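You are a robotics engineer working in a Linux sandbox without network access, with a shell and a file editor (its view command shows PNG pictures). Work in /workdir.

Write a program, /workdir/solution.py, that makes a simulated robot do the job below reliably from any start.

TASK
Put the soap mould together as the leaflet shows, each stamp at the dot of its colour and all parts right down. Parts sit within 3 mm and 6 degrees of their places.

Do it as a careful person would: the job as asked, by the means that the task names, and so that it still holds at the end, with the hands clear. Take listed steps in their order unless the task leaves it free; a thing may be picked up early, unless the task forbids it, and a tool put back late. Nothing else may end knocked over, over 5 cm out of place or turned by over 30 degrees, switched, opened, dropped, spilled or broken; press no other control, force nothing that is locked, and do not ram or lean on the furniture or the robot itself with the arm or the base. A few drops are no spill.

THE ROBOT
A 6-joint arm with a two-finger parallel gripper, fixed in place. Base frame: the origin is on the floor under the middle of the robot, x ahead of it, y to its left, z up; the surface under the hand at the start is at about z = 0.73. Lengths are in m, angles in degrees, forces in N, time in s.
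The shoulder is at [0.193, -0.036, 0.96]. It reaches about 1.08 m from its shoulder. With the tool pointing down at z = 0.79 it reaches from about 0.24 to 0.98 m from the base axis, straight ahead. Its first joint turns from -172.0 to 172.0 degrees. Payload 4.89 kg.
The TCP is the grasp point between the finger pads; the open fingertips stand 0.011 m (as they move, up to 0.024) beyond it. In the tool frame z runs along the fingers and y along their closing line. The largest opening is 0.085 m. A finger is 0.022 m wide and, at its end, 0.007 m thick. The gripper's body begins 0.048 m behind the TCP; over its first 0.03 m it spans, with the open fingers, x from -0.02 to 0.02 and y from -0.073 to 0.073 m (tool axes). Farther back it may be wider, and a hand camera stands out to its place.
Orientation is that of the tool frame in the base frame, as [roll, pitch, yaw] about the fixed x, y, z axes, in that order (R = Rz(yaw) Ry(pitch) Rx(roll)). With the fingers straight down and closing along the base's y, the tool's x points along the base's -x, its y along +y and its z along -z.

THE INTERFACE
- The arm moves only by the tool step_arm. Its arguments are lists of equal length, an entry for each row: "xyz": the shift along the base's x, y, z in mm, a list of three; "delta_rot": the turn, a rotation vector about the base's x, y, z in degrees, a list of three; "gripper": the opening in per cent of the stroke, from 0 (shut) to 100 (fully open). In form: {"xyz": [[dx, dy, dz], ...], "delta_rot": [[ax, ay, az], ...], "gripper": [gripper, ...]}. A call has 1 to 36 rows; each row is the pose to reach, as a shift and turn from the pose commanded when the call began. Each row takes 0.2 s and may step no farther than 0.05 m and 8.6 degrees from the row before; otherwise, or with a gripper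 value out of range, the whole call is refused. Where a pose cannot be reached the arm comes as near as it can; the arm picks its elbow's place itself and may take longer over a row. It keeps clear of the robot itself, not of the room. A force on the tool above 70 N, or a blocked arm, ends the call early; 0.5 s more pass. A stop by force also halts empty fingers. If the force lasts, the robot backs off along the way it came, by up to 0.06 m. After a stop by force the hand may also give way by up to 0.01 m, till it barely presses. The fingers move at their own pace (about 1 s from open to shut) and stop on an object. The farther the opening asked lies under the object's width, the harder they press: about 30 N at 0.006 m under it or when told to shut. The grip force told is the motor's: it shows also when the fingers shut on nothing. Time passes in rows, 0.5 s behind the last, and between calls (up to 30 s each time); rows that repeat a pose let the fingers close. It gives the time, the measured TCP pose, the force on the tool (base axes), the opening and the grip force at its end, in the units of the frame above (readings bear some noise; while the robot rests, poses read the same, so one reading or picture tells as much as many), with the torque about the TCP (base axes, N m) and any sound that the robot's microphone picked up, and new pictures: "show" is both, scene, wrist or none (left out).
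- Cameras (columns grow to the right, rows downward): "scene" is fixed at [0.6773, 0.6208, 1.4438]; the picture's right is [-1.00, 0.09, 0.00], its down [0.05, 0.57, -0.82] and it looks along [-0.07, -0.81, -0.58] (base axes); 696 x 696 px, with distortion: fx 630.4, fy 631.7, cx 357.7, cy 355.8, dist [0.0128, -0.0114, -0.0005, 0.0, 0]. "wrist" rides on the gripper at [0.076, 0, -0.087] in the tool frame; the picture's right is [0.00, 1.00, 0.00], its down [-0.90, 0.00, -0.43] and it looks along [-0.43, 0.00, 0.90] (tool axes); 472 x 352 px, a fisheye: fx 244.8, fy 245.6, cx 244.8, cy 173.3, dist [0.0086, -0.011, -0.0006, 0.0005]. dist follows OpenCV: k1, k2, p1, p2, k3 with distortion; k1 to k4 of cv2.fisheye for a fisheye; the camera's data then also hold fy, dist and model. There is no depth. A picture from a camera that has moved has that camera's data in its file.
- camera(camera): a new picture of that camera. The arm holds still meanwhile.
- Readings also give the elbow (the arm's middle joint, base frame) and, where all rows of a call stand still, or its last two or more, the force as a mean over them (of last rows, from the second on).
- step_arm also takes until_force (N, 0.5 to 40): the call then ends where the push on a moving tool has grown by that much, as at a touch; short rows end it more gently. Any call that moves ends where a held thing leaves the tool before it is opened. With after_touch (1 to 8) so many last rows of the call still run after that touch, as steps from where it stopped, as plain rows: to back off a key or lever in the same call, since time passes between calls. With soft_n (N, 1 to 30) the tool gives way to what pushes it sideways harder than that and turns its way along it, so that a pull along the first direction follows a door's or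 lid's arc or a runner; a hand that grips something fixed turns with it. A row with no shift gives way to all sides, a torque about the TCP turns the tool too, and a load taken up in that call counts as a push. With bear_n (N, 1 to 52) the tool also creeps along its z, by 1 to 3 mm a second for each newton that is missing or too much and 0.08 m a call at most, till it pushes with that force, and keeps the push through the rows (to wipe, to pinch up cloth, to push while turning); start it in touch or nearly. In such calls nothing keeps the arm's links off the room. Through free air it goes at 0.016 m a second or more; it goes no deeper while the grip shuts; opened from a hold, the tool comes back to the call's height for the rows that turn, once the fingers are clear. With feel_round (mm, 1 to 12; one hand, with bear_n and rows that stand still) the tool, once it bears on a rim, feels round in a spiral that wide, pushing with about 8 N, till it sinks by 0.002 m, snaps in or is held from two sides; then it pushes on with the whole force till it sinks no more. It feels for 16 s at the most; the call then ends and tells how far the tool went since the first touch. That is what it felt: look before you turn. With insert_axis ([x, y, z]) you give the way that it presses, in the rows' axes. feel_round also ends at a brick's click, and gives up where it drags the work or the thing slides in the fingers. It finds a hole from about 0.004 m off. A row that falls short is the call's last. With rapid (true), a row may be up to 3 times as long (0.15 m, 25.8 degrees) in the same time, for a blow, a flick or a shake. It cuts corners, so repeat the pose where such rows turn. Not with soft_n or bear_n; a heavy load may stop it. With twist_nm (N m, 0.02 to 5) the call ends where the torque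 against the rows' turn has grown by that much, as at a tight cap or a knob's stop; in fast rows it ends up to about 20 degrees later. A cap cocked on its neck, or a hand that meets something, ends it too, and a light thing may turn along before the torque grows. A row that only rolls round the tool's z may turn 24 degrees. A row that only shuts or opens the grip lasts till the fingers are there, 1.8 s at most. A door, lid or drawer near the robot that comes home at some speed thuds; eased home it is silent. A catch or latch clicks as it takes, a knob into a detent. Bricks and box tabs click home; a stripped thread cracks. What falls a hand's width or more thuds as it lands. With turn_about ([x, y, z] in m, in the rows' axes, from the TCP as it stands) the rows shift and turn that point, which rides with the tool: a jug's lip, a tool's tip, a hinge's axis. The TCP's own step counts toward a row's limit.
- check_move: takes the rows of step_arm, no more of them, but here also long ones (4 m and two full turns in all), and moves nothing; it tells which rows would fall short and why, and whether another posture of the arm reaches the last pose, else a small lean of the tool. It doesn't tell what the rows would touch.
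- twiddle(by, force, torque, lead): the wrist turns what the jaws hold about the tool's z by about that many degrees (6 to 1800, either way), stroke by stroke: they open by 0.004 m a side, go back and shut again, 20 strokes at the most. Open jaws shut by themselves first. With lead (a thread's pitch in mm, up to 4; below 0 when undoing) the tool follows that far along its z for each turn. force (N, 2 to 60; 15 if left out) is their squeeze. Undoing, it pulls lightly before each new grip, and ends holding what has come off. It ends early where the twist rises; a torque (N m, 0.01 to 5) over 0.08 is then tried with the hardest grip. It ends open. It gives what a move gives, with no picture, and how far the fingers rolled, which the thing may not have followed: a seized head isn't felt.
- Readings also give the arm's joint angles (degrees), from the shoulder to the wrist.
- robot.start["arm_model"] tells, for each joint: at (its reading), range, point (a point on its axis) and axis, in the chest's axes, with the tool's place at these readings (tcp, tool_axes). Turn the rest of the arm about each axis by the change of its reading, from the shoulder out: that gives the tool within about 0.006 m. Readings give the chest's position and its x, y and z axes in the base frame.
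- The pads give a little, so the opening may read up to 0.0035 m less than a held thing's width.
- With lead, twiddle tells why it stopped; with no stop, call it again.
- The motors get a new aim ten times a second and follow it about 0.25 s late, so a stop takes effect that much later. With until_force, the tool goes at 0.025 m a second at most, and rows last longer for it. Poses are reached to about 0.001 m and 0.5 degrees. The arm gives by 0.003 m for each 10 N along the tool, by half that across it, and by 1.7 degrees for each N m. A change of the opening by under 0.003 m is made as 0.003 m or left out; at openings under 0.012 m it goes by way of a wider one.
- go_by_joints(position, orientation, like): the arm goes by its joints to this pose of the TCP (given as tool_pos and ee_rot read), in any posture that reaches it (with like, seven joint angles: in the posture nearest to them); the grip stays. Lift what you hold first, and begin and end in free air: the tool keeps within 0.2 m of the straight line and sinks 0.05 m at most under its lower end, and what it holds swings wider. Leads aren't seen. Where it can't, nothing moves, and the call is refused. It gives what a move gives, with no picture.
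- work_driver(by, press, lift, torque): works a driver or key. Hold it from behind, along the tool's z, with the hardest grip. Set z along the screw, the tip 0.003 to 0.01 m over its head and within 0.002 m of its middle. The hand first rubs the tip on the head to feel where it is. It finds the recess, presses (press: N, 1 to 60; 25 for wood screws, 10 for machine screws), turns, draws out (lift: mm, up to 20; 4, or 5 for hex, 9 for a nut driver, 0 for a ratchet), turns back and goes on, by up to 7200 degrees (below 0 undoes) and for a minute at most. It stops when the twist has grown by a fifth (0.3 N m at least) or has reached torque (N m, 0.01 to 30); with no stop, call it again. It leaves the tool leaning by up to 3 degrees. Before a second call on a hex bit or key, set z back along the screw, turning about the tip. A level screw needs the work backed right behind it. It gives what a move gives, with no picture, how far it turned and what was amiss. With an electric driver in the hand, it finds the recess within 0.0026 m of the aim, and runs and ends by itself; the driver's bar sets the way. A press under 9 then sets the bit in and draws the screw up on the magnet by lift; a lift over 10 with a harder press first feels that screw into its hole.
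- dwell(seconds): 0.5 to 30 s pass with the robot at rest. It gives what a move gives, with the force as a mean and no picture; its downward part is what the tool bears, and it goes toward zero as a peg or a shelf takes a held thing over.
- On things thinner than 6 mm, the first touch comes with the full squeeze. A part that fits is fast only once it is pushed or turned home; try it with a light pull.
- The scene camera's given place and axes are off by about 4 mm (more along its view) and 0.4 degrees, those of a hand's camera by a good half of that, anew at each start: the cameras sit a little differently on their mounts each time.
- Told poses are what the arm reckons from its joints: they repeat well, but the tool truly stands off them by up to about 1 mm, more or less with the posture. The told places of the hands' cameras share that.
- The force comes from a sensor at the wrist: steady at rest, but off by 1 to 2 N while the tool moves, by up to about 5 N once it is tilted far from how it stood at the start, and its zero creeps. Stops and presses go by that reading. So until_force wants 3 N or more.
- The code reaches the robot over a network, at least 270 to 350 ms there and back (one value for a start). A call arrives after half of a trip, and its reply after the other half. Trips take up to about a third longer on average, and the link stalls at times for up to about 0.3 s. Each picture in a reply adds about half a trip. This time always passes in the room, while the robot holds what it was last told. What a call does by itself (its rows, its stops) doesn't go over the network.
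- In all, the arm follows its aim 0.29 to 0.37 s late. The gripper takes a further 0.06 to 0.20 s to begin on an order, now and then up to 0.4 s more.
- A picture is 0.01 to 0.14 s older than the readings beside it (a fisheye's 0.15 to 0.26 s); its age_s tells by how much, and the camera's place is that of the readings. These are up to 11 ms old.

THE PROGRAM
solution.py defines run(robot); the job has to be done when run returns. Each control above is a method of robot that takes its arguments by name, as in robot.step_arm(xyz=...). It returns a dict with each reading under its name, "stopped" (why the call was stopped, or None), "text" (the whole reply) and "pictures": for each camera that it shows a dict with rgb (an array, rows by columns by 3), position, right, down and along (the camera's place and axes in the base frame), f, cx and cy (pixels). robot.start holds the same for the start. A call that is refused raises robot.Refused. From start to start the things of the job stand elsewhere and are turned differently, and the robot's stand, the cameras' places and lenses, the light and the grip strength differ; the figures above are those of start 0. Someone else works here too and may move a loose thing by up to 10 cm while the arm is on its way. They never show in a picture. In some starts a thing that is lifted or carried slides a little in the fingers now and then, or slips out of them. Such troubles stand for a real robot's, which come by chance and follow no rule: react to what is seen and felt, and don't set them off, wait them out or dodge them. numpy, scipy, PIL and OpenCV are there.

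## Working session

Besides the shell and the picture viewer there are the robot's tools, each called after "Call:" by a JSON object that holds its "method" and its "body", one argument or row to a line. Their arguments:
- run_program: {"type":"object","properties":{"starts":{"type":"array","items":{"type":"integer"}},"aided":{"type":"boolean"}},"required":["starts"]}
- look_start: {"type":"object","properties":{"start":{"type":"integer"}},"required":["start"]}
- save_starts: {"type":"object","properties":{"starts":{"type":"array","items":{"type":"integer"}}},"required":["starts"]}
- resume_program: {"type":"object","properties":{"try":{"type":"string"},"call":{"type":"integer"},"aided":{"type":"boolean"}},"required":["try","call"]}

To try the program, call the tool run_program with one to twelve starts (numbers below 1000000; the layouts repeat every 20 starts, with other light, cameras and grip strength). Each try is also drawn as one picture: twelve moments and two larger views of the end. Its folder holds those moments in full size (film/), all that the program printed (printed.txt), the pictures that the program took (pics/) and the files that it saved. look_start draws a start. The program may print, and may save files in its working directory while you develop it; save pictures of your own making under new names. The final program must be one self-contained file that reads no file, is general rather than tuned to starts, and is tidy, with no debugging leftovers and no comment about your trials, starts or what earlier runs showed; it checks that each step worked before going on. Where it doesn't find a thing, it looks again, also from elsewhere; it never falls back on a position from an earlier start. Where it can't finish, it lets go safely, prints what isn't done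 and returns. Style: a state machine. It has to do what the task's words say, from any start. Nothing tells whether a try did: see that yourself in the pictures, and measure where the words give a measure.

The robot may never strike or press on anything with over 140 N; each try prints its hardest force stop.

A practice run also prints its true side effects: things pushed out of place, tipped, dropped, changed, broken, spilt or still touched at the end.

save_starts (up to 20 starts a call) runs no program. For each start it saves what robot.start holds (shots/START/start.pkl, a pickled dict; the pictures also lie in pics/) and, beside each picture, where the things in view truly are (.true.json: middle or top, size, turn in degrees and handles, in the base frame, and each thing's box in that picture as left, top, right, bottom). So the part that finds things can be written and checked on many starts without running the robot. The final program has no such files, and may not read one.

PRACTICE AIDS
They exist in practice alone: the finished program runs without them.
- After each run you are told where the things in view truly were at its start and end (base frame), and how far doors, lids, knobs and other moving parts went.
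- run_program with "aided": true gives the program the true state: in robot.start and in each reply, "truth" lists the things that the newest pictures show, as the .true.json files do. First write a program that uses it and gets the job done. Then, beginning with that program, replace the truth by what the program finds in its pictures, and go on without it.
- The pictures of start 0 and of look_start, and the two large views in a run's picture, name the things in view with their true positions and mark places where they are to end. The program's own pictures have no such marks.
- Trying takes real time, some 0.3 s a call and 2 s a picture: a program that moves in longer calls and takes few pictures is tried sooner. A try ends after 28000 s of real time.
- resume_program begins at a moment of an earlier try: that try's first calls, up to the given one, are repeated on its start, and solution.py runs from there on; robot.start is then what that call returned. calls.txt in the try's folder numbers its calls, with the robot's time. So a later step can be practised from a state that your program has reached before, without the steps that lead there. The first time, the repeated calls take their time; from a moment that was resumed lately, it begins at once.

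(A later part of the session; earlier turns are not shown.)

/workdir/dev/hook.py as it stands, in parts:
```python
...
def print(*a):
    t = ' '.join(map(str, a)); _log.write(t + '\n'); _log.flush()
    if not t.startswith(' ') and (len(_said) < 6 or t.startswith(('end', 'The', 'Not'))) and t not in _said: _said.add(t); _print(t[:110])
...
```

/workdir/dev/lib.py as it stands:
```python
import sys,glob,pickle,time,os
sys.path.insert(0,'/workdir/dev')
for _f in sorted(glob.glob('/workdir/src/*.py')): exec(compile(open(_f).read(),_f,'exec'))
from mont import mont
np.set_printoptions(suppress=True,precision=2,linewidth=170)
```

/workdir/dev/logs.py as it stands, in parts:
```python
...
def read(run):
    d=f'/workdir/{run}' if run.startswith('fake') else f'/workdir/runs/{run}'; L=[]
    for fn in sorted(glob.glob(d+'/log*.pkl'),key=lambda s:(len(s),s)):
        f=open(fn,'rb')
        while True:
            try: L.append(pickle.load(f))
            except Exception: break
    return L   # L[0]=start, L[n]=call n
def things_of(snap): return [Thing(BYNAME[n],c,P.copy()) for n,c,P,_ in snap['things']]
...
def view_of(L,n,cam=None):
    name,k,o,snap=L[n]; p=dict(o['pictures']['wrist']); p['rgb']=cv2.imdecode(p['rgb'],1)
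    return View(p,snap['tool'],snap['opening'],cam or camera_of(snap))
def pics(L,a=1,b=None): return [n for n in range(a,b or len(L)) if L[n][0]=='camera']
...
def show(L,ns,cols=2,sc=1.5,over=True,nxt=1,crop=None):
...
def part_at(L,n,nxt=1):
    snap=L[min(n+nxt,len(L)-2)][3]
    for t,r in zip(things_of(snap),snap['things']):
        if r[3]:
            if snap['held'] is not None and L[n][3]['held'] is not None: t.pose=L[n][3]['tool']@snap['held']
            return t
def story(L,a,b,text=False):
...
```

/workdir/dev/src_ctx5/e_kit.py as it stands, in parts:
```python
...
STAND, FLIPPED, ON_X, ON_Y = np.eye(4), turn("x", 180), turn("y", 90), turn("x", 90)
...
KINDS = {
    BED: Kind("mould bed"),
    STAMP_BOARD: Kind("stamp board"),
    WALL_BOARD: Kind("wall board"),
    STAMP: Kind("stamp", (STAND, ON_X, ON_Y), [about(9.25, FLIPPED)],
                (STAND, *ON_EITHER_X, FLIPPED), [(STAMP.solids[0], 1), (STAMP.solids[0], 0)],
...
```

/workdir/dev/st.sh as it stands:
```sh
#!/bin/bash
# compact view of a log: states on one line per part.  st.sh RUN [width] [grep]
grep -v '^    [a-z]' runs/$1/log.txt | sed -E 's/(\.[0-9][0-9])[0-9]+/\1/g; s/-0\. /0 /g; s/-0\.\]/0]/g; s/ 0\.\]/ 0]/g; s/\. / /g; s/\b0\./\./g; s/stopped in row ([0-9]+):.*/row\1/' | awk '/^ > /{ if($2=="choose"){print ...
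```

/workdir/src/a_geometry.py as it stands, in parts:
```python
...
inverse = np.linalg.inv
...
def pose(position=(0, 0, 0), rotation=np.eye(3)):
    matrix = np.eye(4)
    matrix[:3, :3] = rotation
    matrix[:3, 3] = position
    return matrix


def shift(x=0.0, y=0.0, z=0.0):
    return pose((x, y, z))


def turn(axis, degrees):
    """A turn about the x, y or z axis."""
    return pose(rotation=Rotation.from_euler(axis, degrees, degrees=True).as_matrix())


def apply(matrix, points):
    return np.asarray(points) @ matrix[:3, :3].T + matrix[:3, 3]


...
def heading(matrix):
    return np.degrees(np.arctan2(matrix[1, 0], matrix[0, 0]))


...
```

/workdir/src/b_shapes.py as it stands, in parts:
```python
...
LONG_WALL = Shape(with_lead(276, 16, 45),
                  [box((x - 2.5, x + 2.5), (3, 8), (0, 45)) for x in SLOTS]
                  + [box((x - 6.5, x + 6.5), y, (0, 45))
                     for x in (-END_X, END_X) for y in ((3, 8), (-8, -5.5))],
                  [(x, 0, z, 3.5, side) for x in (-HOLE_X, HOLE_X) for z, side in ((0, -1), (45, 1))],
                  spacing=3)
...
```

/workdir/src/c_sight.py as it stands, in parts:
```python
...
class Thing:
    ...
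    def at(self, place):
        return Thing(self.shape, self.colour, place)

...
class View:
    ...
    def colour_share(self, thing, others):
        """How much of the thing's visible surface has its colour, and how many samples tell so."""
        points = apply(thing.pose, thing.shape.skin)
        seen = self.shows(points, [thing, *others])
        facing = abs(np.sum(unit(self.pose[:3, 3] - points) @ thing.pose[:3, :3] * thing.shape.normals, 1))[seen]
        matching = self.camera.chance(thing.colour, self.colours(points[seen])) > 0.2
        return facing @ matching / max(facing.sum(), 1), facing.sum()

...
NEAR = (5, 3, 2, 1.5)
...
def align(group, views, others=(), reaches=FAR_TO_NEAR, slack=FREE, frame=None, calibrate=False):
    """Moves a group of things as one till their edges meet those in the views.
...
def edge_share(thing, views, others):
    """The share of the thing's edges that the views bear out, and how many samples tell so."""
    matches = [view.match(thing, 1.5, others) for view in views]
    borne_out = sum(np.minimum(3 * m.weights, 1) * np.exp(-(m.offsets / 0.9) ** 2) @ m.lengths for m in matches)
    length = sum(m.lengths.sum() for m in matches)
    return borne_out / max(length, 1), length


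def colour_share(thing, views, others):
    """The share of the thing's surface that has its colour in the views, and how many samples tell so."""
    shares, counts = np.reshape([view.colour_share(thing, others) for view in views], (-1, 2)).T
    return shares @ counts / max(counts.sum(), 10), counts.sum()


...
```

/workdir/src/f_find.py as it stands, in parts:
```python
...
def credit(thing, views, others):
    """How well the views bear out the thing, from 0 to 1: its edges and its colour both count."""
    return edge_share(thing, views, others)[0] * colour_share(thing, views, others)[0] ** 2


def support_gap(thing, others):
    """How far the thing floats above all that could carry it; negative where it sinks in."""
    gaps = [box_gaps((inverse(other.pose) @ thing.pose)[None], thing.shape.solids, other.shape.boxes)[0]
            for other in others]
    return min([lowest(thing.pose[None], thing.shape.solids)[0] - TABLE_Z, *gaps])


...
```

```bash
cd /workdir && dev/st.sh 015_start37 700
```

```text
[find 0] bed .82[cali 2] cal [.63 .52 .58] 1.0 [2.29 1.64 -4.98] [100 103 104.][surv 8] bed .64 [.5 1.8 .1] found 2 16
[choo 32] costs [3.9 2.2 2.4 3.9][insp 32]green s inspect .76 [258 -441 750.] [0 0 1.] plan 5.6 TABLE lean [0 0] [pick 36] near [.49 .98] near [.32 1] grip 42.0 42.0 [-.3 -.5 .4 -.1 0 -.2][lift 44][carr 46] held .7 [0 0 -.4 0 -4.4 0] h .67[set_ 49] h .85 down .3[insp 54]green s inspect .8 [767 90 736.] [0 0 1.] plan 2.1 seat lean [0 0] [pick 60] near [.75 .99] near [.48 .99] grip 42.0 42.0 [.2 0 -.3 -.2 .4 .2][lift 67][carr 69] held .54 [0 0 .1 0 .1 0] h .52[line 72] h .82 bed .74 [-.2 -.3 -.1] h .81 bed .75 [0 0 0][inse 76] HELD .84 [-.1 0 4.4 0 9.7 0] h .7 bed .7 [-.1 .2 0] in .2 [.3 -2.4 .1][veri 81] bed .76 [-.2 -.3 0] sits .74 [.22 0 .14] rival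 .74 [.34 .95 .49] col .97
[choo 88] costs [3.9 2.4 3.9][insp 88]yellow s inspect .78 [332 -493 749.] [0 0 1.] plan 5.7 TABLE lean [0 0] [pick 92] near [.37 1] near [.56 1] grip 54.0 54.0 [.1 -.1 .5 0 0 -.1][lift 100][carr 102] h .84[set_ 105] held .82 [.1 0 -.2 0 .5 0] h .79 down 1.5[insp 110]yellow s inspect .96 [766 90 737.] [0 0 1.] plan 2.3 seat lean [0 0] [pick 116] near [.75 1] near [.59 1] grip 54.0 54.0 [-.4 -.5 -.1 -.1 -.3 -.1][lift 123] lift: the yellow stamp slipped out of the fingers[reco 126][surv 126] bed .62 [.2 0 0] found 2 16
[choo 151] costs [3.8 2.7 4.4][insp 151]yellow s inspect .89 [769 118 735.] [0 0 1.] plan 2.4 seat lean [0 0] [pick 155] near [.36 .93] near [.28 .92] grip 54.0 54.0 [.5 -.1 .3 -.1 .2 .2][lift 162][carr 164] held .68 [0 0 .4 0 .7 0] h .63[line 167] held .6 [0 0 1.1 0 4.4 0] h .58 bed .78 [-1.1 -.4 0] HELD .76 [0 0 1.3 0 4.3 0] h .62 bed .76 [-.1 0 0][inse 171] HELD .75 [0 0 .3 0 -5.1 0] h .45 bed .76 [.1 0 0] in 3.4 [2.4 0 .1] HELD .93 [-.1 0 3.9 0 -11 0] h .15 bed .65 [4.1 0 0] in -1.5 [5.4 .4 -.3][veri 179] bed .72 [-4.1 -.1 -.1] sits .8 [.57 0 .32] rival .83 [.56 .76 .46] col .99
[choo 186] costs [3.7 3.9][insp 186]purple s inspect .68 [220 -631 744.] [.51 0 .86] plan 3.9 seat lean [31 0] [pick 190] near [.69 .98] near [.62 .9] grip 54.0 54.0 [-.6 -.2 .1 0 .2 .1][lift 198][carr 200] held .67 [0 0 .1 0 .2 0] h .65[line 203] held .79 [0 0 0 0 -.3 0] h .78 bed .81 [-.3 -.5 0] held .82 [.1 0 -.1 0 -.6 0] h .79 bed .83 [.4 .1 0][inse 207] held .78 [0 0 -.1 0 -.1 0] h .78 bed .81 [-.2 -.1 .1] in .8 [.4 -.2 0][veri 212] bed .72 [0 -.4 -.1] sits .75 [.58 0 .16] rival .78 [.6 .91 .48] col .98
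[choo 219] costs [3.9][insp 219]pink s inspect .81 [163 -560 747.] [-.49 -.17 .85] plan 4.0 seat lean [31 0] [pick 223] near [.2 .93] near [.52 .84] grip 54.0 54.0 [.3 -.4 -.2 .3 -.2 -.2][lift 231][carr 233] held .25 [-.8 0 1.5 0 0 0] h .22[line 236] held .53 [0 0 3.6 0 -5.1 0] h .47 bed .81 [1.6 .5 .1] HELD .66 [0 0 3.7 0 -5 0] h .43 bed .81 [-.1 0 0][inse 240] held .59 [0 0 -.1 0 -5 0] h .55 bed .8 [.4 .2 -.1] in 5.3 [-.6 0 .1] held .68 [0 0 0 0 -.1 0] h .67 bed .81 [-.1 0 0] in 3.1 [-1.3 -.1 .2] HELD .66 [0 0 .2 0 -10.9 0] h .52 bed .79 [.6 -.2 -.1] in 7.9 [2.1 .6 .1] HELD .99 [.1 0 -.2 0 -11 0] h .09 bed .82 [.1 -.2 0] in 1.7 [2.4 .5 -.2] insert: stopped while drawing back (out of reach)
[choo 281] costs [-97.2][insp 281]pink s bed .73 [-.1 .4 0] sits .64 [.28 0 .06] rival .77 [.68 1.6 .54] col .95
[choo 285] costs [8.9 8.9][insp 285]long w inspect .61 [823 -81 765.] [0 0 1.] plan 2.1 seat lean [0 0] [pick 289] near [.19 .8] near [.31 .79] grip 16.0 16.0 [-.5 .3 -.4 0 0 .1][lift 295][carr 297] HELD .78 [-.1 .1 6.8 0 4.3 0] h .54[line 300] h .81 bed .78 [1.4 -1.2 0] h .85 bed .78 [.1 -.3 -.1][inse 304] HELD .8 [-.2 .1 -1.8 0 1.3 .1] h .51 bed .7 [.1 .3 0] in 5.6 [.1 -.7 -.2] HELD .85 [0 0 .5 0 3.3 0] h .56 bed .71 [-.2 -.1 0] in 7.5 [-3.3 0 .1] HELD .84 [-.4 0 -2.4 0 1.9 0] h .37 bed .77 [0 -.2 0] in 3.9 [-1.5 .4 -.1] HELD .83 [-.3 0 -1.7 0 .7 0] h .61 bed .7 [0 .3 0] in 3.5 [-.5 .2 .1] insert: the long wall does not go into its seat[reco 317][carr 318] held .76 [-.1 0 -.7 0 .2 0] h .74
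[choo 343] costs [.6][insp 343]long w inspect .73 [774 -89 764.] [0 0 1.] plan .6 seat lean [0 0] [pick 347] near [.4 .88] near [.33 .71] grip 16.0 16.0 [.1 -.3 -.3 0 .1 .4][lift 354][carr 356] HELD .71 [.2 -.1 12.9 0 .1 0] h .18[line 359] h .83 bed .72 [-2.1 .1 0] h .91 bed .68 [-.1 -.1 .1][inse 363] h .86 bed .61 [0 -.1 0] in 3.7 [-.7 .3 .2] HELD .87 [.2 -.1 -.3 0 -1.3 -.1] h .68 bed .65 [.1 .2 -.1] in 3.0 [.7 .1 -.1] h .83 bed .64 [.1 -.2 -.1] in .0 [.4 -.5 .1][veri 374] bed .64 [.1 -.2 .1] sits .71 [.59 0 .04] rival .75 [.65 1.3 .78] col .92
[choo 380] costs [2.3 2.2 2.2 2.2][insp 380]pin  inspect .62 [357 -696 777.] [0 0 1.] plan 2.3 seat lean [0 0] [pick 384] near [.26 .89] near [.51 .93] grip 16.8 16.8 [0 .4 -.3 -.1 .1 -.5][lift 391][carr 393] h .83[line 395] held .66 [0 0 .2 0 -.1 0] h .65 bed .72 [2.2 -.5 -.2] held .68 [0 0 .1 0 .4 0] h .65 bed .74 [-.1 .7 .2][inse 399] in .3 [-.3 -.5 .1][veri 404] bed .74 [0 -.5 .1] sits .71 [.35 0 0] rival .74 [.38 .05 .31] col .98
[choo 410] costs [2.3 2.2 2.2][insp 410]pin  inspect .6 [393 -656 777.] [-.03 .06 1] plan 2.3 seat lean [4 0] [pick 414] near [.2 .81] near [.19 .82] grip 16.8 16.8 [-.5 -1.2 -2.6 .2 -.3 .2][lift 421][carr 423] held .58 [0 0 .1 0 -4.8 0] h .51[line 425] held .74 [0 0 -.1 0 -.1 0] h .72 bed .76 [-2 1.8 0] held .75 [0 0 -.1 0 -.2 0] h .73 bed .7 [0 .1 0][inse 429] held .69 [0 0 -.2 0 .2 0] h .67 bed .7 [.3 -.3 0] in 55.1 [1 .6 .4] in 1.0 [-1.3 -.6 -.2][veri 437] bed .65 [0 -.5 .1] sits .58 [.56 0 0] rival .7 [1.05 -.35 .04] col .96
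[choo 443] costs [2.3 2.2][insp 443]pin  inspect .63 [434 -619 777.] [0 0 1.] plan 2.2 seat lean [0 0] [pick 447] near [.28 .9] near [.19 .85] grip 16.8 16.8 [-.1 -1.1 -2.4 0 .1 0][lift 454][carr 456] HELD .7 [0 0 -.9 0 0 0] h .44[line 458] held .72 [0 0 .1 0 -.2 0] h .71 bed .75 [-.3 1 -.1] held .69 [0 0 .2 0 -.2 0] h .67 bed .75 [-.1 -.2 0][inse 462] held .65 [0 0 -.1 0 0 0] h .65 bed .62 [.2 .4 .1] in 14.3 [.9 -.3 -.1] in 1.2 [-.1 0 0][veri 470] bed .69 [-.4 -.4 0] sits .55 [.29 0 0] rival .72 [.25 -1.66 .02] col .99
[choo 476] costs [2.3][insp 476]pin  inspect .57 [472 -583 776.] [0 0 1.] plan 2.4 seat lean [0 0] [pick 480] near [.22 .81] near [.27 .84] grip 16.8 16.8 [-.5 -1.2 -3.2 -.1 0 0][lift 486][carr 488] held .66 [0 0 -.2 0 .3 0] h .63[line 490] held .68 [0 0 0 0 -.7 0] h .64 bed .59 [2.3 -3.8 -.7] held .62 [0 0 0 0 -.4 0] h .61 bed .55 [-.4 1 .4][inse 494] held .58 [0 0 -.1 0 .2 0] h .56 bed .62 [.5 -1.4 -.1] in 15.9 [-.8 .1 0] in 1.2 [-1.7 -.4 -.1][veri 502] bed .67 [-.3 2.2 .5] sits .65 [.19 0 0] rival .74 [.58 -1.12 .03] col .99
[choo 508] costs [.3 99][insp 508]short w inspect .68 [713 -157 762.] [0 0 1.] plan .4 seat lean [0 0] [pick 512] near [.19 .86] near [.57 .67] grip 12.0 12.0 [-.3 -.1 .2 0 .2 .1][lift 518][carr 520] held .71 [0 0 -1.2 0 -.1 0] h .63[line 522] held .73 [0 0 2.2 0 -.2 0] h .65 bed .72 [-.9 2.4 -.2] held .83 [0 0 .3 0 -5.1 0] h .71 bed .69 [-.2 .2 .1][inse 526] in 3.3 [-.2 -.3 .2][veri 531] bed .59 [-.1 -.5 -.2] sits .53 [.14 0 .18] rival .84 [.85 3.27 .2] col .86 verify: the short wall may not sit right[insp 537]short w bed .57 [-.3 -.7 .1] sits .52 [.14 0 .11] rival .85 [2.01 2.51 .13] col .69 inspect .46 [491 -441 774.] [0 0 1.] sits .52 [.14 0 .11] rival .86 [2.92 2.37 .12] col .69 plan .1
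[choo 588] costs [99][insp 588]short w inspect .72 [711 -269 736.] [1 0 0] inspect: no way to take the short wall[reco 596][surv 597] bed .54 [-.7 1.5 0] seat long wall [3.48 1.19 .64] .69 the long wall may not sit right seat pin [4.24 .71 .18] .7 the pin may not sit right seat pin [4.55 .51 .19] .66 the pin may not sit right found 2 17
[choo 621] costs [-99.4][insp 621]long w bed .56 [-.3 -.7 -.1] sits .25 [.56 0 .81] rival .59 [2.45 2.14 .48] col .68 inspect .48 [592 -410 769.] [0 .08 1] sits .25 [.56 0 .81] rival .83 [3.03 .37 4.42] col .68 plan .4 seat lean [4 0] [pick 625] near [.12 .88] near [.67 .87] grip 16.0 16.0 [.2 -.2 .7 .7 .1 -.1][lift 631][carr 633] h .83[line 636] HELD .9 [.4 -.1 -.4 0 -5.3 -.1] h .46 bed .76 [.9 .1 0] line_up: the way down is not free (row5[reco 638][carr 639] HELD .9 [.3 0 1.6 0 -6.7 0] h .29[line 642] HELD .86 [.3 0 -1.1 0 -3.9 0] h .63 bed .68 [.1 -.2 0] line_up: the way down is not free (row4[reco 644][carr 645] HELD .88 [-.7 0 2.4 0 -5.7 0] h .39[set_ 648] h .94 down -2.5[insp 653]long 
[choo 752] choose: no long wall is in sight[reco 752][surv 752] bed .66 [0 .3 0] found 2 17
[choo 776] costs [1.6][insp 776]long w POOR .4 inspect .43 [522 -293 752.] [0 -1 0] inspect: the long wall has been moved[reco 784][surv 785] bed .66 [-.1 -.2 0] found 2 17
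[choo 809] costs [1.8][insp 809]long w POOR .3 inspect .37 [524 -296 756.] [.11 .99 -.01] inspect: the long wall has been moved[reco 817][surv 817] bed .62 [0 .1 0] found 2 17
[choo 841] costs [13.3][insp 841]long w POOR .44 inspect .36 [483 -264 752.] [-.12 -.99 .01] plan 12.7 TABLE lean [38 45.] [pick 853] near [.63 .93] near [.43 .91] grip 45.0 44.8 [-.5 .4 0 0 -.2 .1][lift 860][carr 862] h .81 carry: touched something on the way down (row4[reco 865][carr 866] h .86 carry: touched something on the way down (row4[reco 869][carr 870] h .93 carry: touched something on the way down (row4[reco 873][carr 874] h .87 carry: touched something on the way down (row4[give 877] Not done: long wall, pin, pin, short wall, divider, divider, divider, yoke, yoke end calls 880 pics 325 t 1858 cpu 193 loose 9 setbacks 19 MB 277
```

```bash
cd /workdir && cat > /tmp/a.py <<'E'
exec(open('dev/logs.py').read())
L=read('015_start37')
def tr(n,key):
    for t in L[n][2].get('truth',[]):
        if any(k in t['name'] for k in key): print(n,L[n][3]['state'],t['name'],(np.array(t['centre'])*1000).round(),'tilt',t['tilt'],'yaw',t['yaw'])
for n in pics(L,280,650):
    if n in pics(L,280,650)[::4]: tr(n,['long mould','bed'])
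E
python3 /tmp/a.py | head -90; cat src/b_shapes.py | sed -n 110,171p
```

```text
281 survey soap mould bed [ 569. -380.  741.] tilt 0 yaw -143.0
281 survey long mould wall [824. -83. 764.] tilt 0 yaw 137.0
281 survey long mould wall [775. -88. 764.] tilt 0 yaw -46.0
289 inspect soap mould bed [ 569. -380.  741.] tilt 0 yaw -143.0
289 inspect long mould wall [824. -83. 764.] tilt 0 yaw 137.0
289 inspect long mould wall [775. -88. 764.] tilt 0 yaw -46.0
301 line_up soap mould bed [ 569. -380.  741.] tilt 0 yaw -143.0
301 line_up long mould wall [ 548. -352.  807.] tilt 4 yaw 37.0
301 line_up long mould wall [775. -88. 764.] tilt 0 yaw -46.0
313 insert soap mould bed [ 569. -380.  741.] tilt 0 yaw -143.0
313 insert long mould wall [ 547. -351.  770.] tilt 0 yaw 37.0
313 insert long mould wall [775. -88. 764.] tilt 0 yaw -46.0
324 line_up soap mould bed [ 569. -380.  741.] tilt 0 yaw -143.0
324 line_up long mould wall [ 546. -349.  782.] tilt 0 yaw 37.0
324 line_up long mould wall [775. -88. 764.] tilt 0 yaw -46.0
337 verify soap mould bed [ 569. -380.  741.] tilt 0 yaw -143.0
337 verify long mould wall [ 547. -351.  769.] tilt 0 yaw 37.0
337 verify long mould wall [775. -88. 764.] tilt 0 yaw -46.0
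347 inspect soap mould bed [ 569. -380.  741.] tilt 0 yaw -143.0
347 inspect long mould wall [ 547. -351.  769.] tilt 0 yaw 37.0
347 inspect long mould wall [775. -88. 764.] tilt 0 yaw -46.0
360 line_up soap mould bed [ 569. -380.  741.] tilt 0 yaw -143.0
360 line_up long mould wall [ 547. -351.  769.] tilt 0 yaw 37.0
360 line_up long mould wall [ 590. -409.  805.] tilt 1 yaw 37.0
372 insert soap mould bed [ 569. -380.  741.] tilt 0 yaw -143.0
372 insert long mould wall [ 547. -350.  769.] tilt 0 yaw 37.0
372 insert long mould wall [ 591. -408.  770.] tilt 0 yaw 37.0
382 inspect soap mould bed [ 569. -380.  741.] tilt 0 yaw -143.0
382 inspect long mould wall [ 547. -350.  769.] tilt 0 yaw 37.0
382 inspect long mould wall [ 591. -408.  769.] tilt 0 yaw 37.0
394 carry soap mould bed [ 569. -380.  741.] tilt 0 yaw -143.0
394 carry long mould wall [ 547. -350.  769.] tilt 0 yaw 37.0
394 carry long mould wall [ 591. -408.  769.] tilt 0 yaw 37.0
408 verify soap mould bed [ 569. -380.  741.] tilt 0 yaw -143.0
408 verify long mould wall [ 547. -351.  769.] tilt 0 yaw 37.0
408 verify long mould wall [ 591. -408.  769.] tilt 0 yaw 37.0
418 pick soap mould bed [ 569. -380.  741.] tilt 0 yaw -143.0
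418 pick long mould wall [ 547. -351.  769.] tilt 0 yaw 37.0
418 pick long mould wall [ 591. -408.  769.] tilt 0 yaw 37.0
428 line_up soap mould bed [ 569. -380.  741.] tilt 0 yaw -143.0
428 line_up long mould wall [ 547. -351.  769.] tilt 0 yaw 37.0
428 line_up long mould wall [ 591. -408.  769.] tilt 0 yaw 37.0
443 verify soap mould bed [ 569. -380.  741.] tilt 0 yaw -143.0
443 verify long mould wall [ 547. -351.  769.] tilt 0 yaw 37.0
443 verify long mould wall [ 591. -408.  769.] tilt 0 yaw 37.0
453 pick soap mould bed [ 569. -380.  741.] tilt 0 yaw -143.0
453 pick long mould wall [ 547. -351.  769.] tilt 0 yaw 37.0
453 pick long mould wall [ 591. -408.  769.] tilt 0 yaw 37.0
466 insert soap mould bed [ 569. -380.  741.] tilt 0 yaw -143.0
466 insert long mould wall [ 547. -351.  769.] tilt 0 yaw 37.0
466 insert long mould wall [ 592. -409.  770.] tilt 2 yaw 37.0
478 inspect soap mould bed [ 569. -380.  741.] tilt 0 yaw -143.0
478 inspect long mould wall [ 547. -351.  769.] tilt 0 yaw 37.0
478 inspect long mould wall [ 591. -408.  769.] tilt 0 yaw 37.0
489 carry soap mould bed [ 569. -380.  741.] tilt 0 yaw -143.0
489 carry long mould wall [ 547. -351.  769.] tilt 0 yaw 37.0
489 carry long mould wall [ 591. -408.  769.] tilt 0 yaw 37.0
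503 verify soap mould bed [ 569. -380.  741.] tilt 0 yaw -143.0
503 verify long mould wall [ 547. -351.  769.] tilt 0 yaw 37.0
503 verify long mould wall [ 590. -409.  769.] tilt 0 yaw 37.0
512 inspect soap mould bed [ 569. -380.  741.] tilt 0 yaw -143.0
512 inspect long mould wall [ 547. -351.  769.] tilt 0 yaw 37.0
512 inspect long mould wall [ 590. -409.  769.] tilt 0 yaw 37.0
523 line_up soap mould bed [ 569. -380.  741.] tilt 0 yaw -143.0
523 line_up long mould wall [ 547. -351.  769.] tilt 0 yaw 37.0
523 line_up long mould wall [ 590. -409.  769.] tilt 0 yaw 37.0
537 verify soap mould bed [ 569. -380.  741.] tilt 0 yaw -143.0
537 verify long mould wall [ 547. -351.  770.] tilt 0 yaw 37.0
537 verify long mould wall [ 592. -410.  770.] tilt 5 yaw 37.0
546 pick soap mould bed [ 569. -380.  741.] tilt 0 yaw -143.0
546 pick long mould wall [ 547. -351.  770.] tilt 0 yaw 37.0
546 pick long mould wall [ 592. -410.  770.] tilt 5 yaw 37.0
558 insert soap mould bed [ 569. -380.  741.] tilt 0 yaw -143.0
558 insert long mould wall [ 548. -350.  769.] tilt 0 yaw 37.0
558 insert long mould wall [ 591. -408.  769.] tilt 0 yaw 37.0
571 insert soap mould bed [ 569. -380.  741.] tilt 0 yaw -143.0
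571 insert long mould wall [ 548. -350.  769.] tilt 0 yaw 37.0
571 insert long mould wall [ 590. -409.  769.] tilt 0 yaw 37.0
584 verify soap mould bed [ 569. -380.  741.] tilt 0 yaw -143.0
584 verify long mould wall [ 547. -350.  770.] tilt 1 yaw 37.0
584 verify long mould wall [ 592. -410.  770.] tilt 4 yaw 37.0
592 inspect soap mould bed [ 569. -380.  741.] tilt 0 yaw -143.0
592 inspect long mould wall [ 547. -350.  770.] tilt 1 yaw 37.0
592 inspect long mould wall [ 592. -410.  770.] tilt 4 yaw 37.0
601 survey soap mould bed [ 569. -380.  741.] tilt 0 yaw -143.0
601 survey long mould wall [ 547. -350.  770.] tilt 1 yaw 37.0
601 survey long mould wall [ 592. -410.  770.] tilt 4 yaw 37.0
609 survey soap mould bed [ 569. -380.  741.] tilt 0 yaw -143.0
609 survey long mould wall [ 547. -350.  770.] tilt 1 yaw 37.0
609 survey long mould wall [ 592. -410.  770.] tilt 4 yaw 37.0
        seen = np.flatnonzero(facing > 0)
        seen = seen[~screened(points[seen] + 0.03 * outward[seen], eye, self.boxes)]
        return points[seen], along[seen], outward[seen], facing[seen] == 1, numbers[seen]


class Round(Shape):
    """Cylinders (radius, bottom, top) about the z axis; the first is bare metal, the rest is coloured."""

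    def __init__(self, cylinders, spacing=1.5):
        super().__init__([box(2 * r, 2 * r, (low, high)) for r, low, high in cylinders], spacing=spacing)
        self.cylinders = cylinders
        self.boxes = self.boxes * (0.7, 0.7, 1)
        coloured = self.solids[1:] * (0.71, 0.71, 1)
        self.skin, self.normals = self.surface(coloured, 0.05, 2 * spacing)
        self.halo = self.surface(coloured, 7, 2 * spacing)[0]

    def lines_from(self, eye):
        toward = unit(eye * (1, 1, 0))
        side = np.cross(UP, toward)
        lines = []
        for radius, low, high in self.cylinders:
            for sign in (1, -1):
                points = grid(box(0, 0, (low, high)), self.spacing) + sign * radius * side
                lines.append((points, UP, sign * side + toward, sign * side - toward))
            for height, normal in ((low, -UP), (high, UP)):
                points, radial = circle(0, 0, height, radius, self.spacing)
                lines.append((points, np.cross(UP, radial), radial, normal))
        return self._table(lines)


def with_lead(x, y, top, lead=1.5, rise=2.0):
    """A block whose bottom edges are chamfered."""
    return [box(x, y, (rise, top)), box(x - 2 * lead, y - 2 * lead, (0, rise))]


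POCKETS = (-72, -24, 24, 72)
SLOTS = (0, -48, 48)
BED_TOP, GROOVE_FLOOR, GROOVE_Y, HOLE_X, END_X, DOT_Y = 22, 17, 36, 124, 100, -55

BED = Shape([box(300, 130, (0, BED_TOP))],
            [box((x - 15.5, x + 15.5), 41, (GROOVE_FLOOR, BED_TOP)) for x in POCKETS]
            + [box(277, (y - 8.5, y + 8.5), (GROOVE_FLOOR, BED_TOP)) for y in (-GROOVE_Y, GROOVE_Y)],
            [(x, DOT_Y, BED_TOP, 7, 1) for x in POCKETS]
            + [(x, y, GROOVE_FLOOR, 3.5, 1) for x in (-HOLE_X, HOLE_X) for y in (-GROOVE_Y, GROOVE_Y)],
            spacing=4)
STAMP = Shape([box(42, 54, (5, 13.5))] + with_lead(30, 40, 5), spacing=2)
LONG_WALL = Shape(with_lead(276, 16, 45),
                  [box((x - 2.5, x + 2.5), (3, 8), (0, 45)) for x in SLOTS]
                  + [box((x - 6.5, x + 6.5), y, (0, 45))
                     for x in (-END_X, END_X) for y in ((3, 8), (-8, -5.5))],
                  [(x, 0, z, 3.5, side) for x in (-HOLE_X, HOLE_X) for z, side in ((0, -1), (45, 1))],
                  spacing=3)
SHORT_WALL = Shape(with_lead(12, 65, 40, lead=2, rise=2.5), spacing=2)
DIVIDER = Shape(with_lead(4, 65, 40, lead=1) + [box(4, 24, (40, 56))], spacing=2)
YOKE = Shape([box(12, 94, (22, 32)), box(12, (42, 47), (0, 22)), box(12, (-47, -42), (0, 22))], spacing=2)
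PIN = Round([(2.8, 2, 53.5), (8.4, 53.5, 68.5), (5.8, 68.5, 71)])
PIN_HEAD = np.array([0, 0, 61.0])
PIN_RESTS = np.array([UP, (0, 0.9945, 0.1045)])     # which way is up when it stands and when it lies
STAMP_BOARD = Shape([box(230, 290, (0, 12)), box(170, (10, 90), (12, 26)), box(200, (118, 142), (12, 37))],
                    spacing=6)
WALL_BOARD = Shape([box(230, 290, (0, 12))]
                   + [box((75, 95), (y - 40, y + 40), (12, 24)) for y in (-70, 70)], spacing=6)
```

```bash
cd /workdir && cat > /tmp/a.py <<'E'
exec(open('dev/logs.py').read())
L=read('015_start37')
print(L[285][2]['truth'][0:3] if 'truth' in L[285][2] else None)
print([t for t in L[289][2]['truth'] if 'long' in t['name']])
E
python3 /tmp/a.py; ls runs/015_start37; cat runs/015_start37/printed.txt | tail -5
```

```text
[{'name': 'soap mould bed', 'centre': [0.569, -0.38, 0.741], 'size': [0.3, 0.13, 0.022], 'yaw': -143.0, 'tilt': 0, 'foot_top_z': [0.73, 0.752]}, {'name': 'purple soap stamp', 'centre': [0.627, -0.336, 0.754], 'size': [0.042, 0.054, 0.014], 'yaw': -143.0, 'tilt': 0, 'foot_top_z': [0.747, 0.761]}, {'name': 'green soap stamp', 'centre': [0.588, -0.365, 0.754], 'size': [0.042, 0.054, 0.014], 'yaw': -143.0, 'tilt': 0, 'foot_top_z': [0.747, 0.761]}]
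[{'name': 'long mould wall', 'centre': [0.824, -0.083, 0.764], 'size': [0.276, 0.016, 0.045], 'yaw': 137.0, 'tilt': 0, 'foot_top_z': [0.742, 0.787]}, {'name': 'long mould wall', 'centre': [0.775, -0.088, 0.764], 'size': [0.276, 0.016, 0.045], 'yaw': -46.0, 'tilt': 0, 'foot_top_z': [0.742, 0.787]}]
calls.txt
film
film.png
log.txt
log0.pkl
log1.pkl
log2.pkl
log3.pkl
pics
printed.txt
solution.py
table.pkl
verify: the short wall may not sit right
inspect: no way to take the short wall
the long wall may not sit right
Not done: long wall, pin, pin, short wall, divider, divider, divider, yoke, yoke
end calls 880 pics 325 t 1858 cpu 193 loose 9 setbacks 19 MB 277
```

```bash
cd /workdir && cat > dev/judge.py <<'E'
"""judge.py RUN...: last truth of the parts, in the bed's frame (aided runs only)"""
exec(open('/workdir/dev/logs.py').read())
import sys
for run in sys.argv[1:]:
    L=read(run); ns=[n for n in pics(L) if L[n][2].get('truth')]
    best=max(ns[-8:],key=lambda n:(len(L[n][2]['truth']),n)); T=L[best][2]['truth']
    bed=[t for t in T if t['name'].endswith('bed')][0]; B=shift(*np.array(bed['centre'])*1000)@turn('z',bed['yaw'])
    out=[]
    for t in T:
        if t is bed: continue
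        p=apply(inverse(B),np.array(t['centre'])*1000)
        if abs(p[0])<170 and abs(p[1])<80: out.append(f"{t['name'].split()[0][:4]}({p[0]:.0f},{p[1]:.0f},{t['centre'][2]*1000:.0f}|{(t['yaw']-bed['yaw']+180)%360-180:.0f},{t['tilt']})")
    print(run,len(out),' '.join(out))
E
python3 dev/judge.py 015_start{31,32,38,39,43,49}
```

```text
015_start31 15 purp(-72,1,754|-1,0) gree(-24,0,754|-1,0) yell(23,0,754|179,0) pink(71,-1,754|179,0) long(-1,-35,769|0,0) shor(-100,1,772|179,0) bras(100,0,786|179,0) long(1,37,769|-180,0) shor(100,-1,772|-1,0) bras(-101,1,786|179,0) whit(47,-0,780|-1,0) whit(-1,1,780|-1,0) whit(-48,1,780|-1,0) red(123,-37,773|29,0) red(124,36,773|27,0)
015_start32 15 purp(-71,-0,754|-180,0) gree(-23,-0,754|-180,0) yell(24,-1,754|0,0) pink(72,-0,754|-180,0) long(0,35,769|-180,0) shor(100,-0,772|0,0) bras(99,-1,786|0,0) long(-0,-37,769|0,0) shor(-100,0,772|0,0) bras(-100,-1,786|-180,0) whit(47,-1,780|0,0) whit(0,-1,780|0,0) whit(-48,-0,780|0,0) red(124,36,773|8,0) red(-124,-36,773|28,0)
015_start38 15 purp(-72,0,754|0,0) gree(-24,0,754|-180,0) yell(25,-1,754|0,0) pink(73,-1,754|0,0) long(0,35,769|-180,0) shor(-100,-1,772|-180,0) bras(-99,0,786|-180,0) long(0,-37,769|0,0) shor(100,-1,772|-180,0) bras(100,-1,786|0,0) whit(49,-1,780|0,0) whit(1,-1,780|0,0) whit(-46,-2,802|0,42) red(-124,-36,773|21,0) red(124,36,773|13,0)
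015_start39 14 purp(-72,0,754|0,0) gree(-24,1,754|0,0) yell(24,-0,754|-180,0) pink(71,1,754|-180,0) long(0,37,769|-180,0) shor(-100,1,772|-180,0) bras(-100,1,786|0,0) long(0,-35,769|0,0) shor(100,1,772|1,0) whit(48,0,780|0,0) whit(0,1,780|0,0) whit(-48,1,780|0,0) red(124,37,773|0,0) red(124,-36,773|8,0)
015_start43 15 purp(-71,-1,754|-180,0) gree(-23,-1,754|-180,0) yell(25,-1,754|-180,0) pink(72,-0,754|-180,0) long(0,35,769|-180,0) shor(100,-0,772|0,0) bras(-100,0,786|0,0) long(1,-36,769|0,0) shor(-100,-1,772|0,0) bras(100,-1,786|0,0) whit(49,-1,780|0,0) whit(1,-1,780|0,0) whit(-48,0,780|0,0) red(124,-37,773|7,0) red(-123,-37,773|38,0)
015_start49 15 purp(-73,0,754|0,0) gree(-25,0,754|-180,0) yell(23,-0,754|-1,0) pink(72,-1,754|-1,0) long(-0,35,769|-180,0) shor(100,0,772|-180,0) bras(-100,1,786|179,0) long(-1,-36,769|0,0) shor(-100,1,772|-180,0) bras(100,0,786|0,0) whit(48,-0,780|0,0) whit(0,0,780|0,0) whit(-48,0,780|0,0) red(123,-37,773|-8,0) red(-124,-35,773|19,0)
```

```bash
cd /workdir && cat > /tmp/a.py <<'E'
exec(open('dev/logs.py').read())
L=read('015_start37')
story(L,284,342)
ns=pics(L,285,290)
p=part_at(L,ns[-1]); T=things_of(L[ns[-1]+1][3]); others=[t for t,r in zip(T,L[ns[-1]+1][3]['things']) if not r[3]]
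V=[view_of(L,n) for n in ns]
for tw in (STAND,*KINDS[LONG_WALL].twins):
    t=p.at(p.pose@tw); align([t],V,others,NEAR); print(heading(t.pose),t.pose[2,2],credit(t,V,others),edge_share(t,V,others),colour_share(t,V,others),support_gap(t,others))
show(L,ns,sc=2,over=False)
E
python3 /tmp/a.py
```

```text
284 insp 16 [16.5 15.7  0.4]  -> [16.7 15.6  0.9] F [-0.4, -1.1, 0.8] op 85.3 
285 insp pic est [822.6 -82.1 775.6] tilt 24.0 yaw 138 | true-est [  1.4  -0.9 -11.6] tilt 0 yaw 137.0
286 insp 17 [295.1 395.1  31.6]  -> [294.6 395.5  31.2] F [-0.4, -0.6, 0.5] op 85.3 
287 insp pic est [822.6 -82.1 775.6] tilt 24.0 yaw 138 | true-est [  1.4  -0.9 -11.6] tilt 0 yaw 137.0
288 insp 8 [-46.3  45.9 -25.3]  -> [-46.6  45.3 -25.8] F [1.6, 0.4, 0.2] op 85.3 
289 insp pic est [823.3 -81.3 764.9] tilt 0.0 yaw -43 | true-est [ 0.7 -1.7 -0.9] tilt 0 yaw 137.0
290 pick 2 [0. 0. 0.]  -> [-0.1 -0.3  0.2] F [1.3, 0.7, 0.3] op 22.0 
291 pick 19 [ 25.  -71.4 -22.4]  -> [ 25.7 -71.4 -22.8] F [0.2, 0.5, 0.0] op 22.0 
292 pick pic est [823.2 -81.8 767.1] tilt 0.0 yaw -43 | true-est [ 0.8 -1.2 -3.1] tilt 0 yaw 137.0
293 pick 12 [ -0.8  -0.6 -42. ] {'until_force': 5.0} -> [ -1.3  -0.4 -41.4] F [-0.1, 0.0, 0.6] op 22.0 
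294 pick pic est [823.3 -82.2 767.9] tilt 0.0 yaw -43 | true-est [ 0.7 -0.8 -3.9] tilt 0 yaw 137.0
295 pick 2 [0. 0. 0.]  -> [0.  0.3 0.5] F [-0.2, 0.4, 0.7] op 16.0 
296 lift 4 [ 0. -0. 18.] {'until_force': 20} -> [ 0.  -0.1 18.3] F [0.2, 0.3, -1.1] op 16.0 
297 lift 3 [-0.   0.  63.8]  -> [-0.1  0.3 63.1] F [0.3, 0.5, -1.1] op 16.0 
298 carr pic est [822.5 -81.2 843. ] tilt 4.4 yaw -43 | true-est [ 0.5 -0.8  3. ] tilt 0 yaw 137.0
299 carr 26 [-272.3 -268.2    4. ]  -> [-272.6 -269.     5. ] F [0.2, 0.7, -0.6] op 16.0 
300 carr 3 [  0.2   0.7 -43.2] {'until_force': 6.0} -> [  0.6   1.1 -43.8] F [0.0, 0.2, -0.8] op 16.0 
301 line pic est [ 548.8 -350.8  803.9] tilt 0.1 yaw -143 | true-est [-0.8 -1.2  3.1] tilt 4 yaw 37.0
302 line 5 [ -3.    1.4 -20.7] {'until_force': 5.0} -> [ -2.4   1.5 -20.8] F [0.2, -0.2, -0.2] op 16.0 
303 line pic est [ 546.3 -349.3  783.4] tilt 0.4 yaw -143 | true-est [-1.3 -0.7  2.6] tilt 4 yaw 37.0
304 line 2 [-0.3  0.1 -5.2] {'until_force': 5.0} -> [ 0.  -0.2 -4.9] F [0.3, 0.5, -0.1] op 16.0 
305 inse 2 [ 0.9 -1.3 -0.7]  -> [ 1.3 -0.6 -0.3] F [0.1, -0.1, -0.4] op 16.0 
306 inse 14 [  0.    0.  -13.5] {'until_force': 5.0} -> [-0.9 -0.6 -6.8] F [-0.3, -0.2, 1.5] op 16.0 stopped in row 9: the for
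307 inse pic est [ 546.3 -350.8  772.9] tilt 1.1 yaw -144 | true-est [-1.3 -1.2  1.1] tilt 2 yaw 37.0
308 inse 36 [ 1.2  0.1 -3. ]  -> [ 2.1  0.4 -2.9] F [-0.3, 0.2, -1.5] op 16.0 
309 inse 6 [ 0.   0.  -5.4] {'until_force': 5.0} -> [ 0.   0.2 -1.7] F [-0.1, -0.3, 1.0] op 16.0 stopped in row 5: the for
310 inse pic est [ 548.5 -349.8  767.8] tilt 3.8 yaw -143 | true-est [-1.5 -1.2  2.2] tilt 0 yaw 37.0
311 inse 36 [ 0.2  0.4 -3.2]  -> [ 1.3  0.3 -0.5] F [1.4, 1.3, 4.1] op 16.0 
312 inse 3 [ 0.   0.  -2.5] {'until_force': 5.0} -> [-0.1 -0.1  0. ] F [-0.4, -0.1, 0.0] op 16.0 stopped in row 3: the for
313 inse pic est [ 548.1 -350.8  770. ] tilt 1.8 yaw -143 | true-est [-1.1 -0.2  0. ] tilt 0 yaw 37.0
314 inse 36 [-0.3  0.4 -3.1]  -> [ 0.1  0.1 -0.4] F [2.1, 0.8, 4.7] op 16.0 
315 inse 5 [ 0.  -0.  -4.6] {'until_force': 5.0} -> [ 0.  -0.1 -0.1] F [0.2, 0.4, 0.6] op 16.0 stopped in row 3: the for
316 inse pic est [ 547.3 -350.9  770.8] tilt 1.1 yaw -143 | true-est [-0.3 -0.1 -1.8] tilt 0 yaw 37.0
317 inse 2 [-0.  -0.   4.5]  -> [-0.7  0.2  4.4] F [0.4, 0.5, -1.3] op 16.0 
318 reco 4 [-0.   0.  77.9]  -> [ 0.   0.1 77.6] F [0.7, 0.0, -1.2] op 16.0 
319 carr pic est [ 546.4 -350.8  852.8] tilt 1.0 yaw -143 | true-est [-0.4 -0.2 -1.8] tilt 1 yaw 37.0
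320 carr 1 [  0.6  -0.3 -12.1]  -> [  0.3   0.1 -11.5] F [0.2, 0.3, -0.3] op 16.0 
321 carr 4 [  0.6  -0.  -37. ] {'until_force': 6.0} -> [  0.8  -0.5 -37.3] F [-0.2, 0.0, -0.1] op 16.0 
322 line pic est [ 546.8 -351.5  804.2] tilt 0.2 yaw -143 | true-est [ 0.2 -0.5 -1.2] tilt 0 yaw 37.0
323 line 5 [ -1.2   2.2 -20.8] {'until_force': 5.0} -> [ -1.1   2.6 -21.3] F [0.0, 0.2, -0.7] op 16.0 
324 line pic est [ 545.7 -348.8  783. ] tilt 0.3 yaw -144 | true-est [ 0.3 -0.2 -1. ] tilt 0 yaw 37.0
325 line 2 [ 0.  -0.4 -4.9] {'until_force': 5.0} -> [ 0.8 -0.3 -4.7] F [0.0, 0.3, -0.6] op 16.0 
326 inse 2 [ 0.5 -1.7 -0.7]  -> [ 0.7 -2.  -0.3] F [-0.3, 0.8, -0.6] op 16.0 
327 inse 14 [  0.   0. -13.] {'until_force': 5.0} -> [ 0.1 -0.2 -4. ] F [0.4, 0.6, 1.0] op 16.0 stopped in row 8: the for
328 inse pic est [ 546.9 -351.4  773.8] tilt 0.3 yaw -144 | true-est [ 0.1 -0.6 -0.8] tilt 0 yaw 37.0
329 inse 36 [ 0.3  0.6 -3. ]  -> [ 0.8  0.3 -2.8] F [0.1, 0.6, 0.0] op 16.0 
330 inse 6 [ 0.   0.  -5.5] {'until_force': 5.0} -> [0. 0. 0.] F [0.0, 0.6, 0.7] op 16.0 stopped in row 4: the for
331 inse pic est [ 547.5 -350.9  770.8] tilt 0.1 yaw -143 | true-est [-0.5 -0.1 -0.8] tilt 0 yaw 37.0
332 inse 36 [-0.1  0.  -3. ]  -> [ 0.7  0.5 -0.4] F [1.8, 1.2, 4.5] op 16.0 
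333 inse 5 [ 0. -0. -5.] {'until_force': 5.0} -> [0. 0. 0.] F [0.3, 0.3, 0.2] op 16.0 stopped in row 4: the for
334 inse pic est [ 547.  -350.3  770.2] tilt 0.2 yaw -143 | true-est [ 1.  -0.7 -0.2] tilt 0 yaw 37.0
335 inse 2 [0. 0. 0.]  -> [-0.6 -0.3  0.2] F [0.7, 0.3, 0.3] op 21.6 
336 inse 4 [ 6.9  5.5 44.1]  -> [ 6.7  5.9 44.2] F [0.6, 0.6, -0.1] op 21.6 
337 veri pic est [ 547.  -350.3  770.2] tilt 0.2 yaw -143 | true-est [-0.  -0.7 -1.2] tilt 0 yaw 37.0
338 veri 1 [ 0.   0.  10.1]  -> [ 0.5 -0.2  9.8] F [0.1, 0.0, 0.3] op 21.6 
339 veri 2 [0. 0. 0.]  -> [ 0.   0.  -0.1] F [0.3, 0.5, 0.2] op 85.3 
340 veri 12 [-64.8  -8.6  18.4]  -> [-65.   -7.5  19.1] F [0.4, -0.1, 0.9] op 85.3 
341 veri pic est [ 547.  -350.3  770.2] tilt 0.2 yaw -143 | true-est [-0.  -0.7 -1.2] tilt 0 yaw 37.0
-42.56432912052245 0.9999963160339717 0.6079923590974293 (np.float64(0.7353421118606163), np.float64(657.6782286387056)) (np.float64(0.9092940340473913), np.float64(318.6697130029723)) 11.906644146394228
-42.55451225106356 -0.999989314700654 0.6095927917400175 (np.float64(0.7523242743114246), np.float64(516.1018725918461)) (np.float64(0.9001551572637045), np.float64(241.29303885297713)) 11.998764118486974
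137.41292088749663 -0.9999896956010428 0.5706828638662552 (np.float64(0.6926582035527357), np.float64(498.66475296897625)) (np.float64(0.9076907817720361), np.float64(239.3846088722422)) 13.048582149374624
137.46043048436246 0.9999949421994209 0.6603695278417828 (np.float64(0.7932871571196811), np.float64(647.8599749243662)) (np.float64(0.912385344766265), np.float64(320.25616472680576)) 11.537909144519972
```

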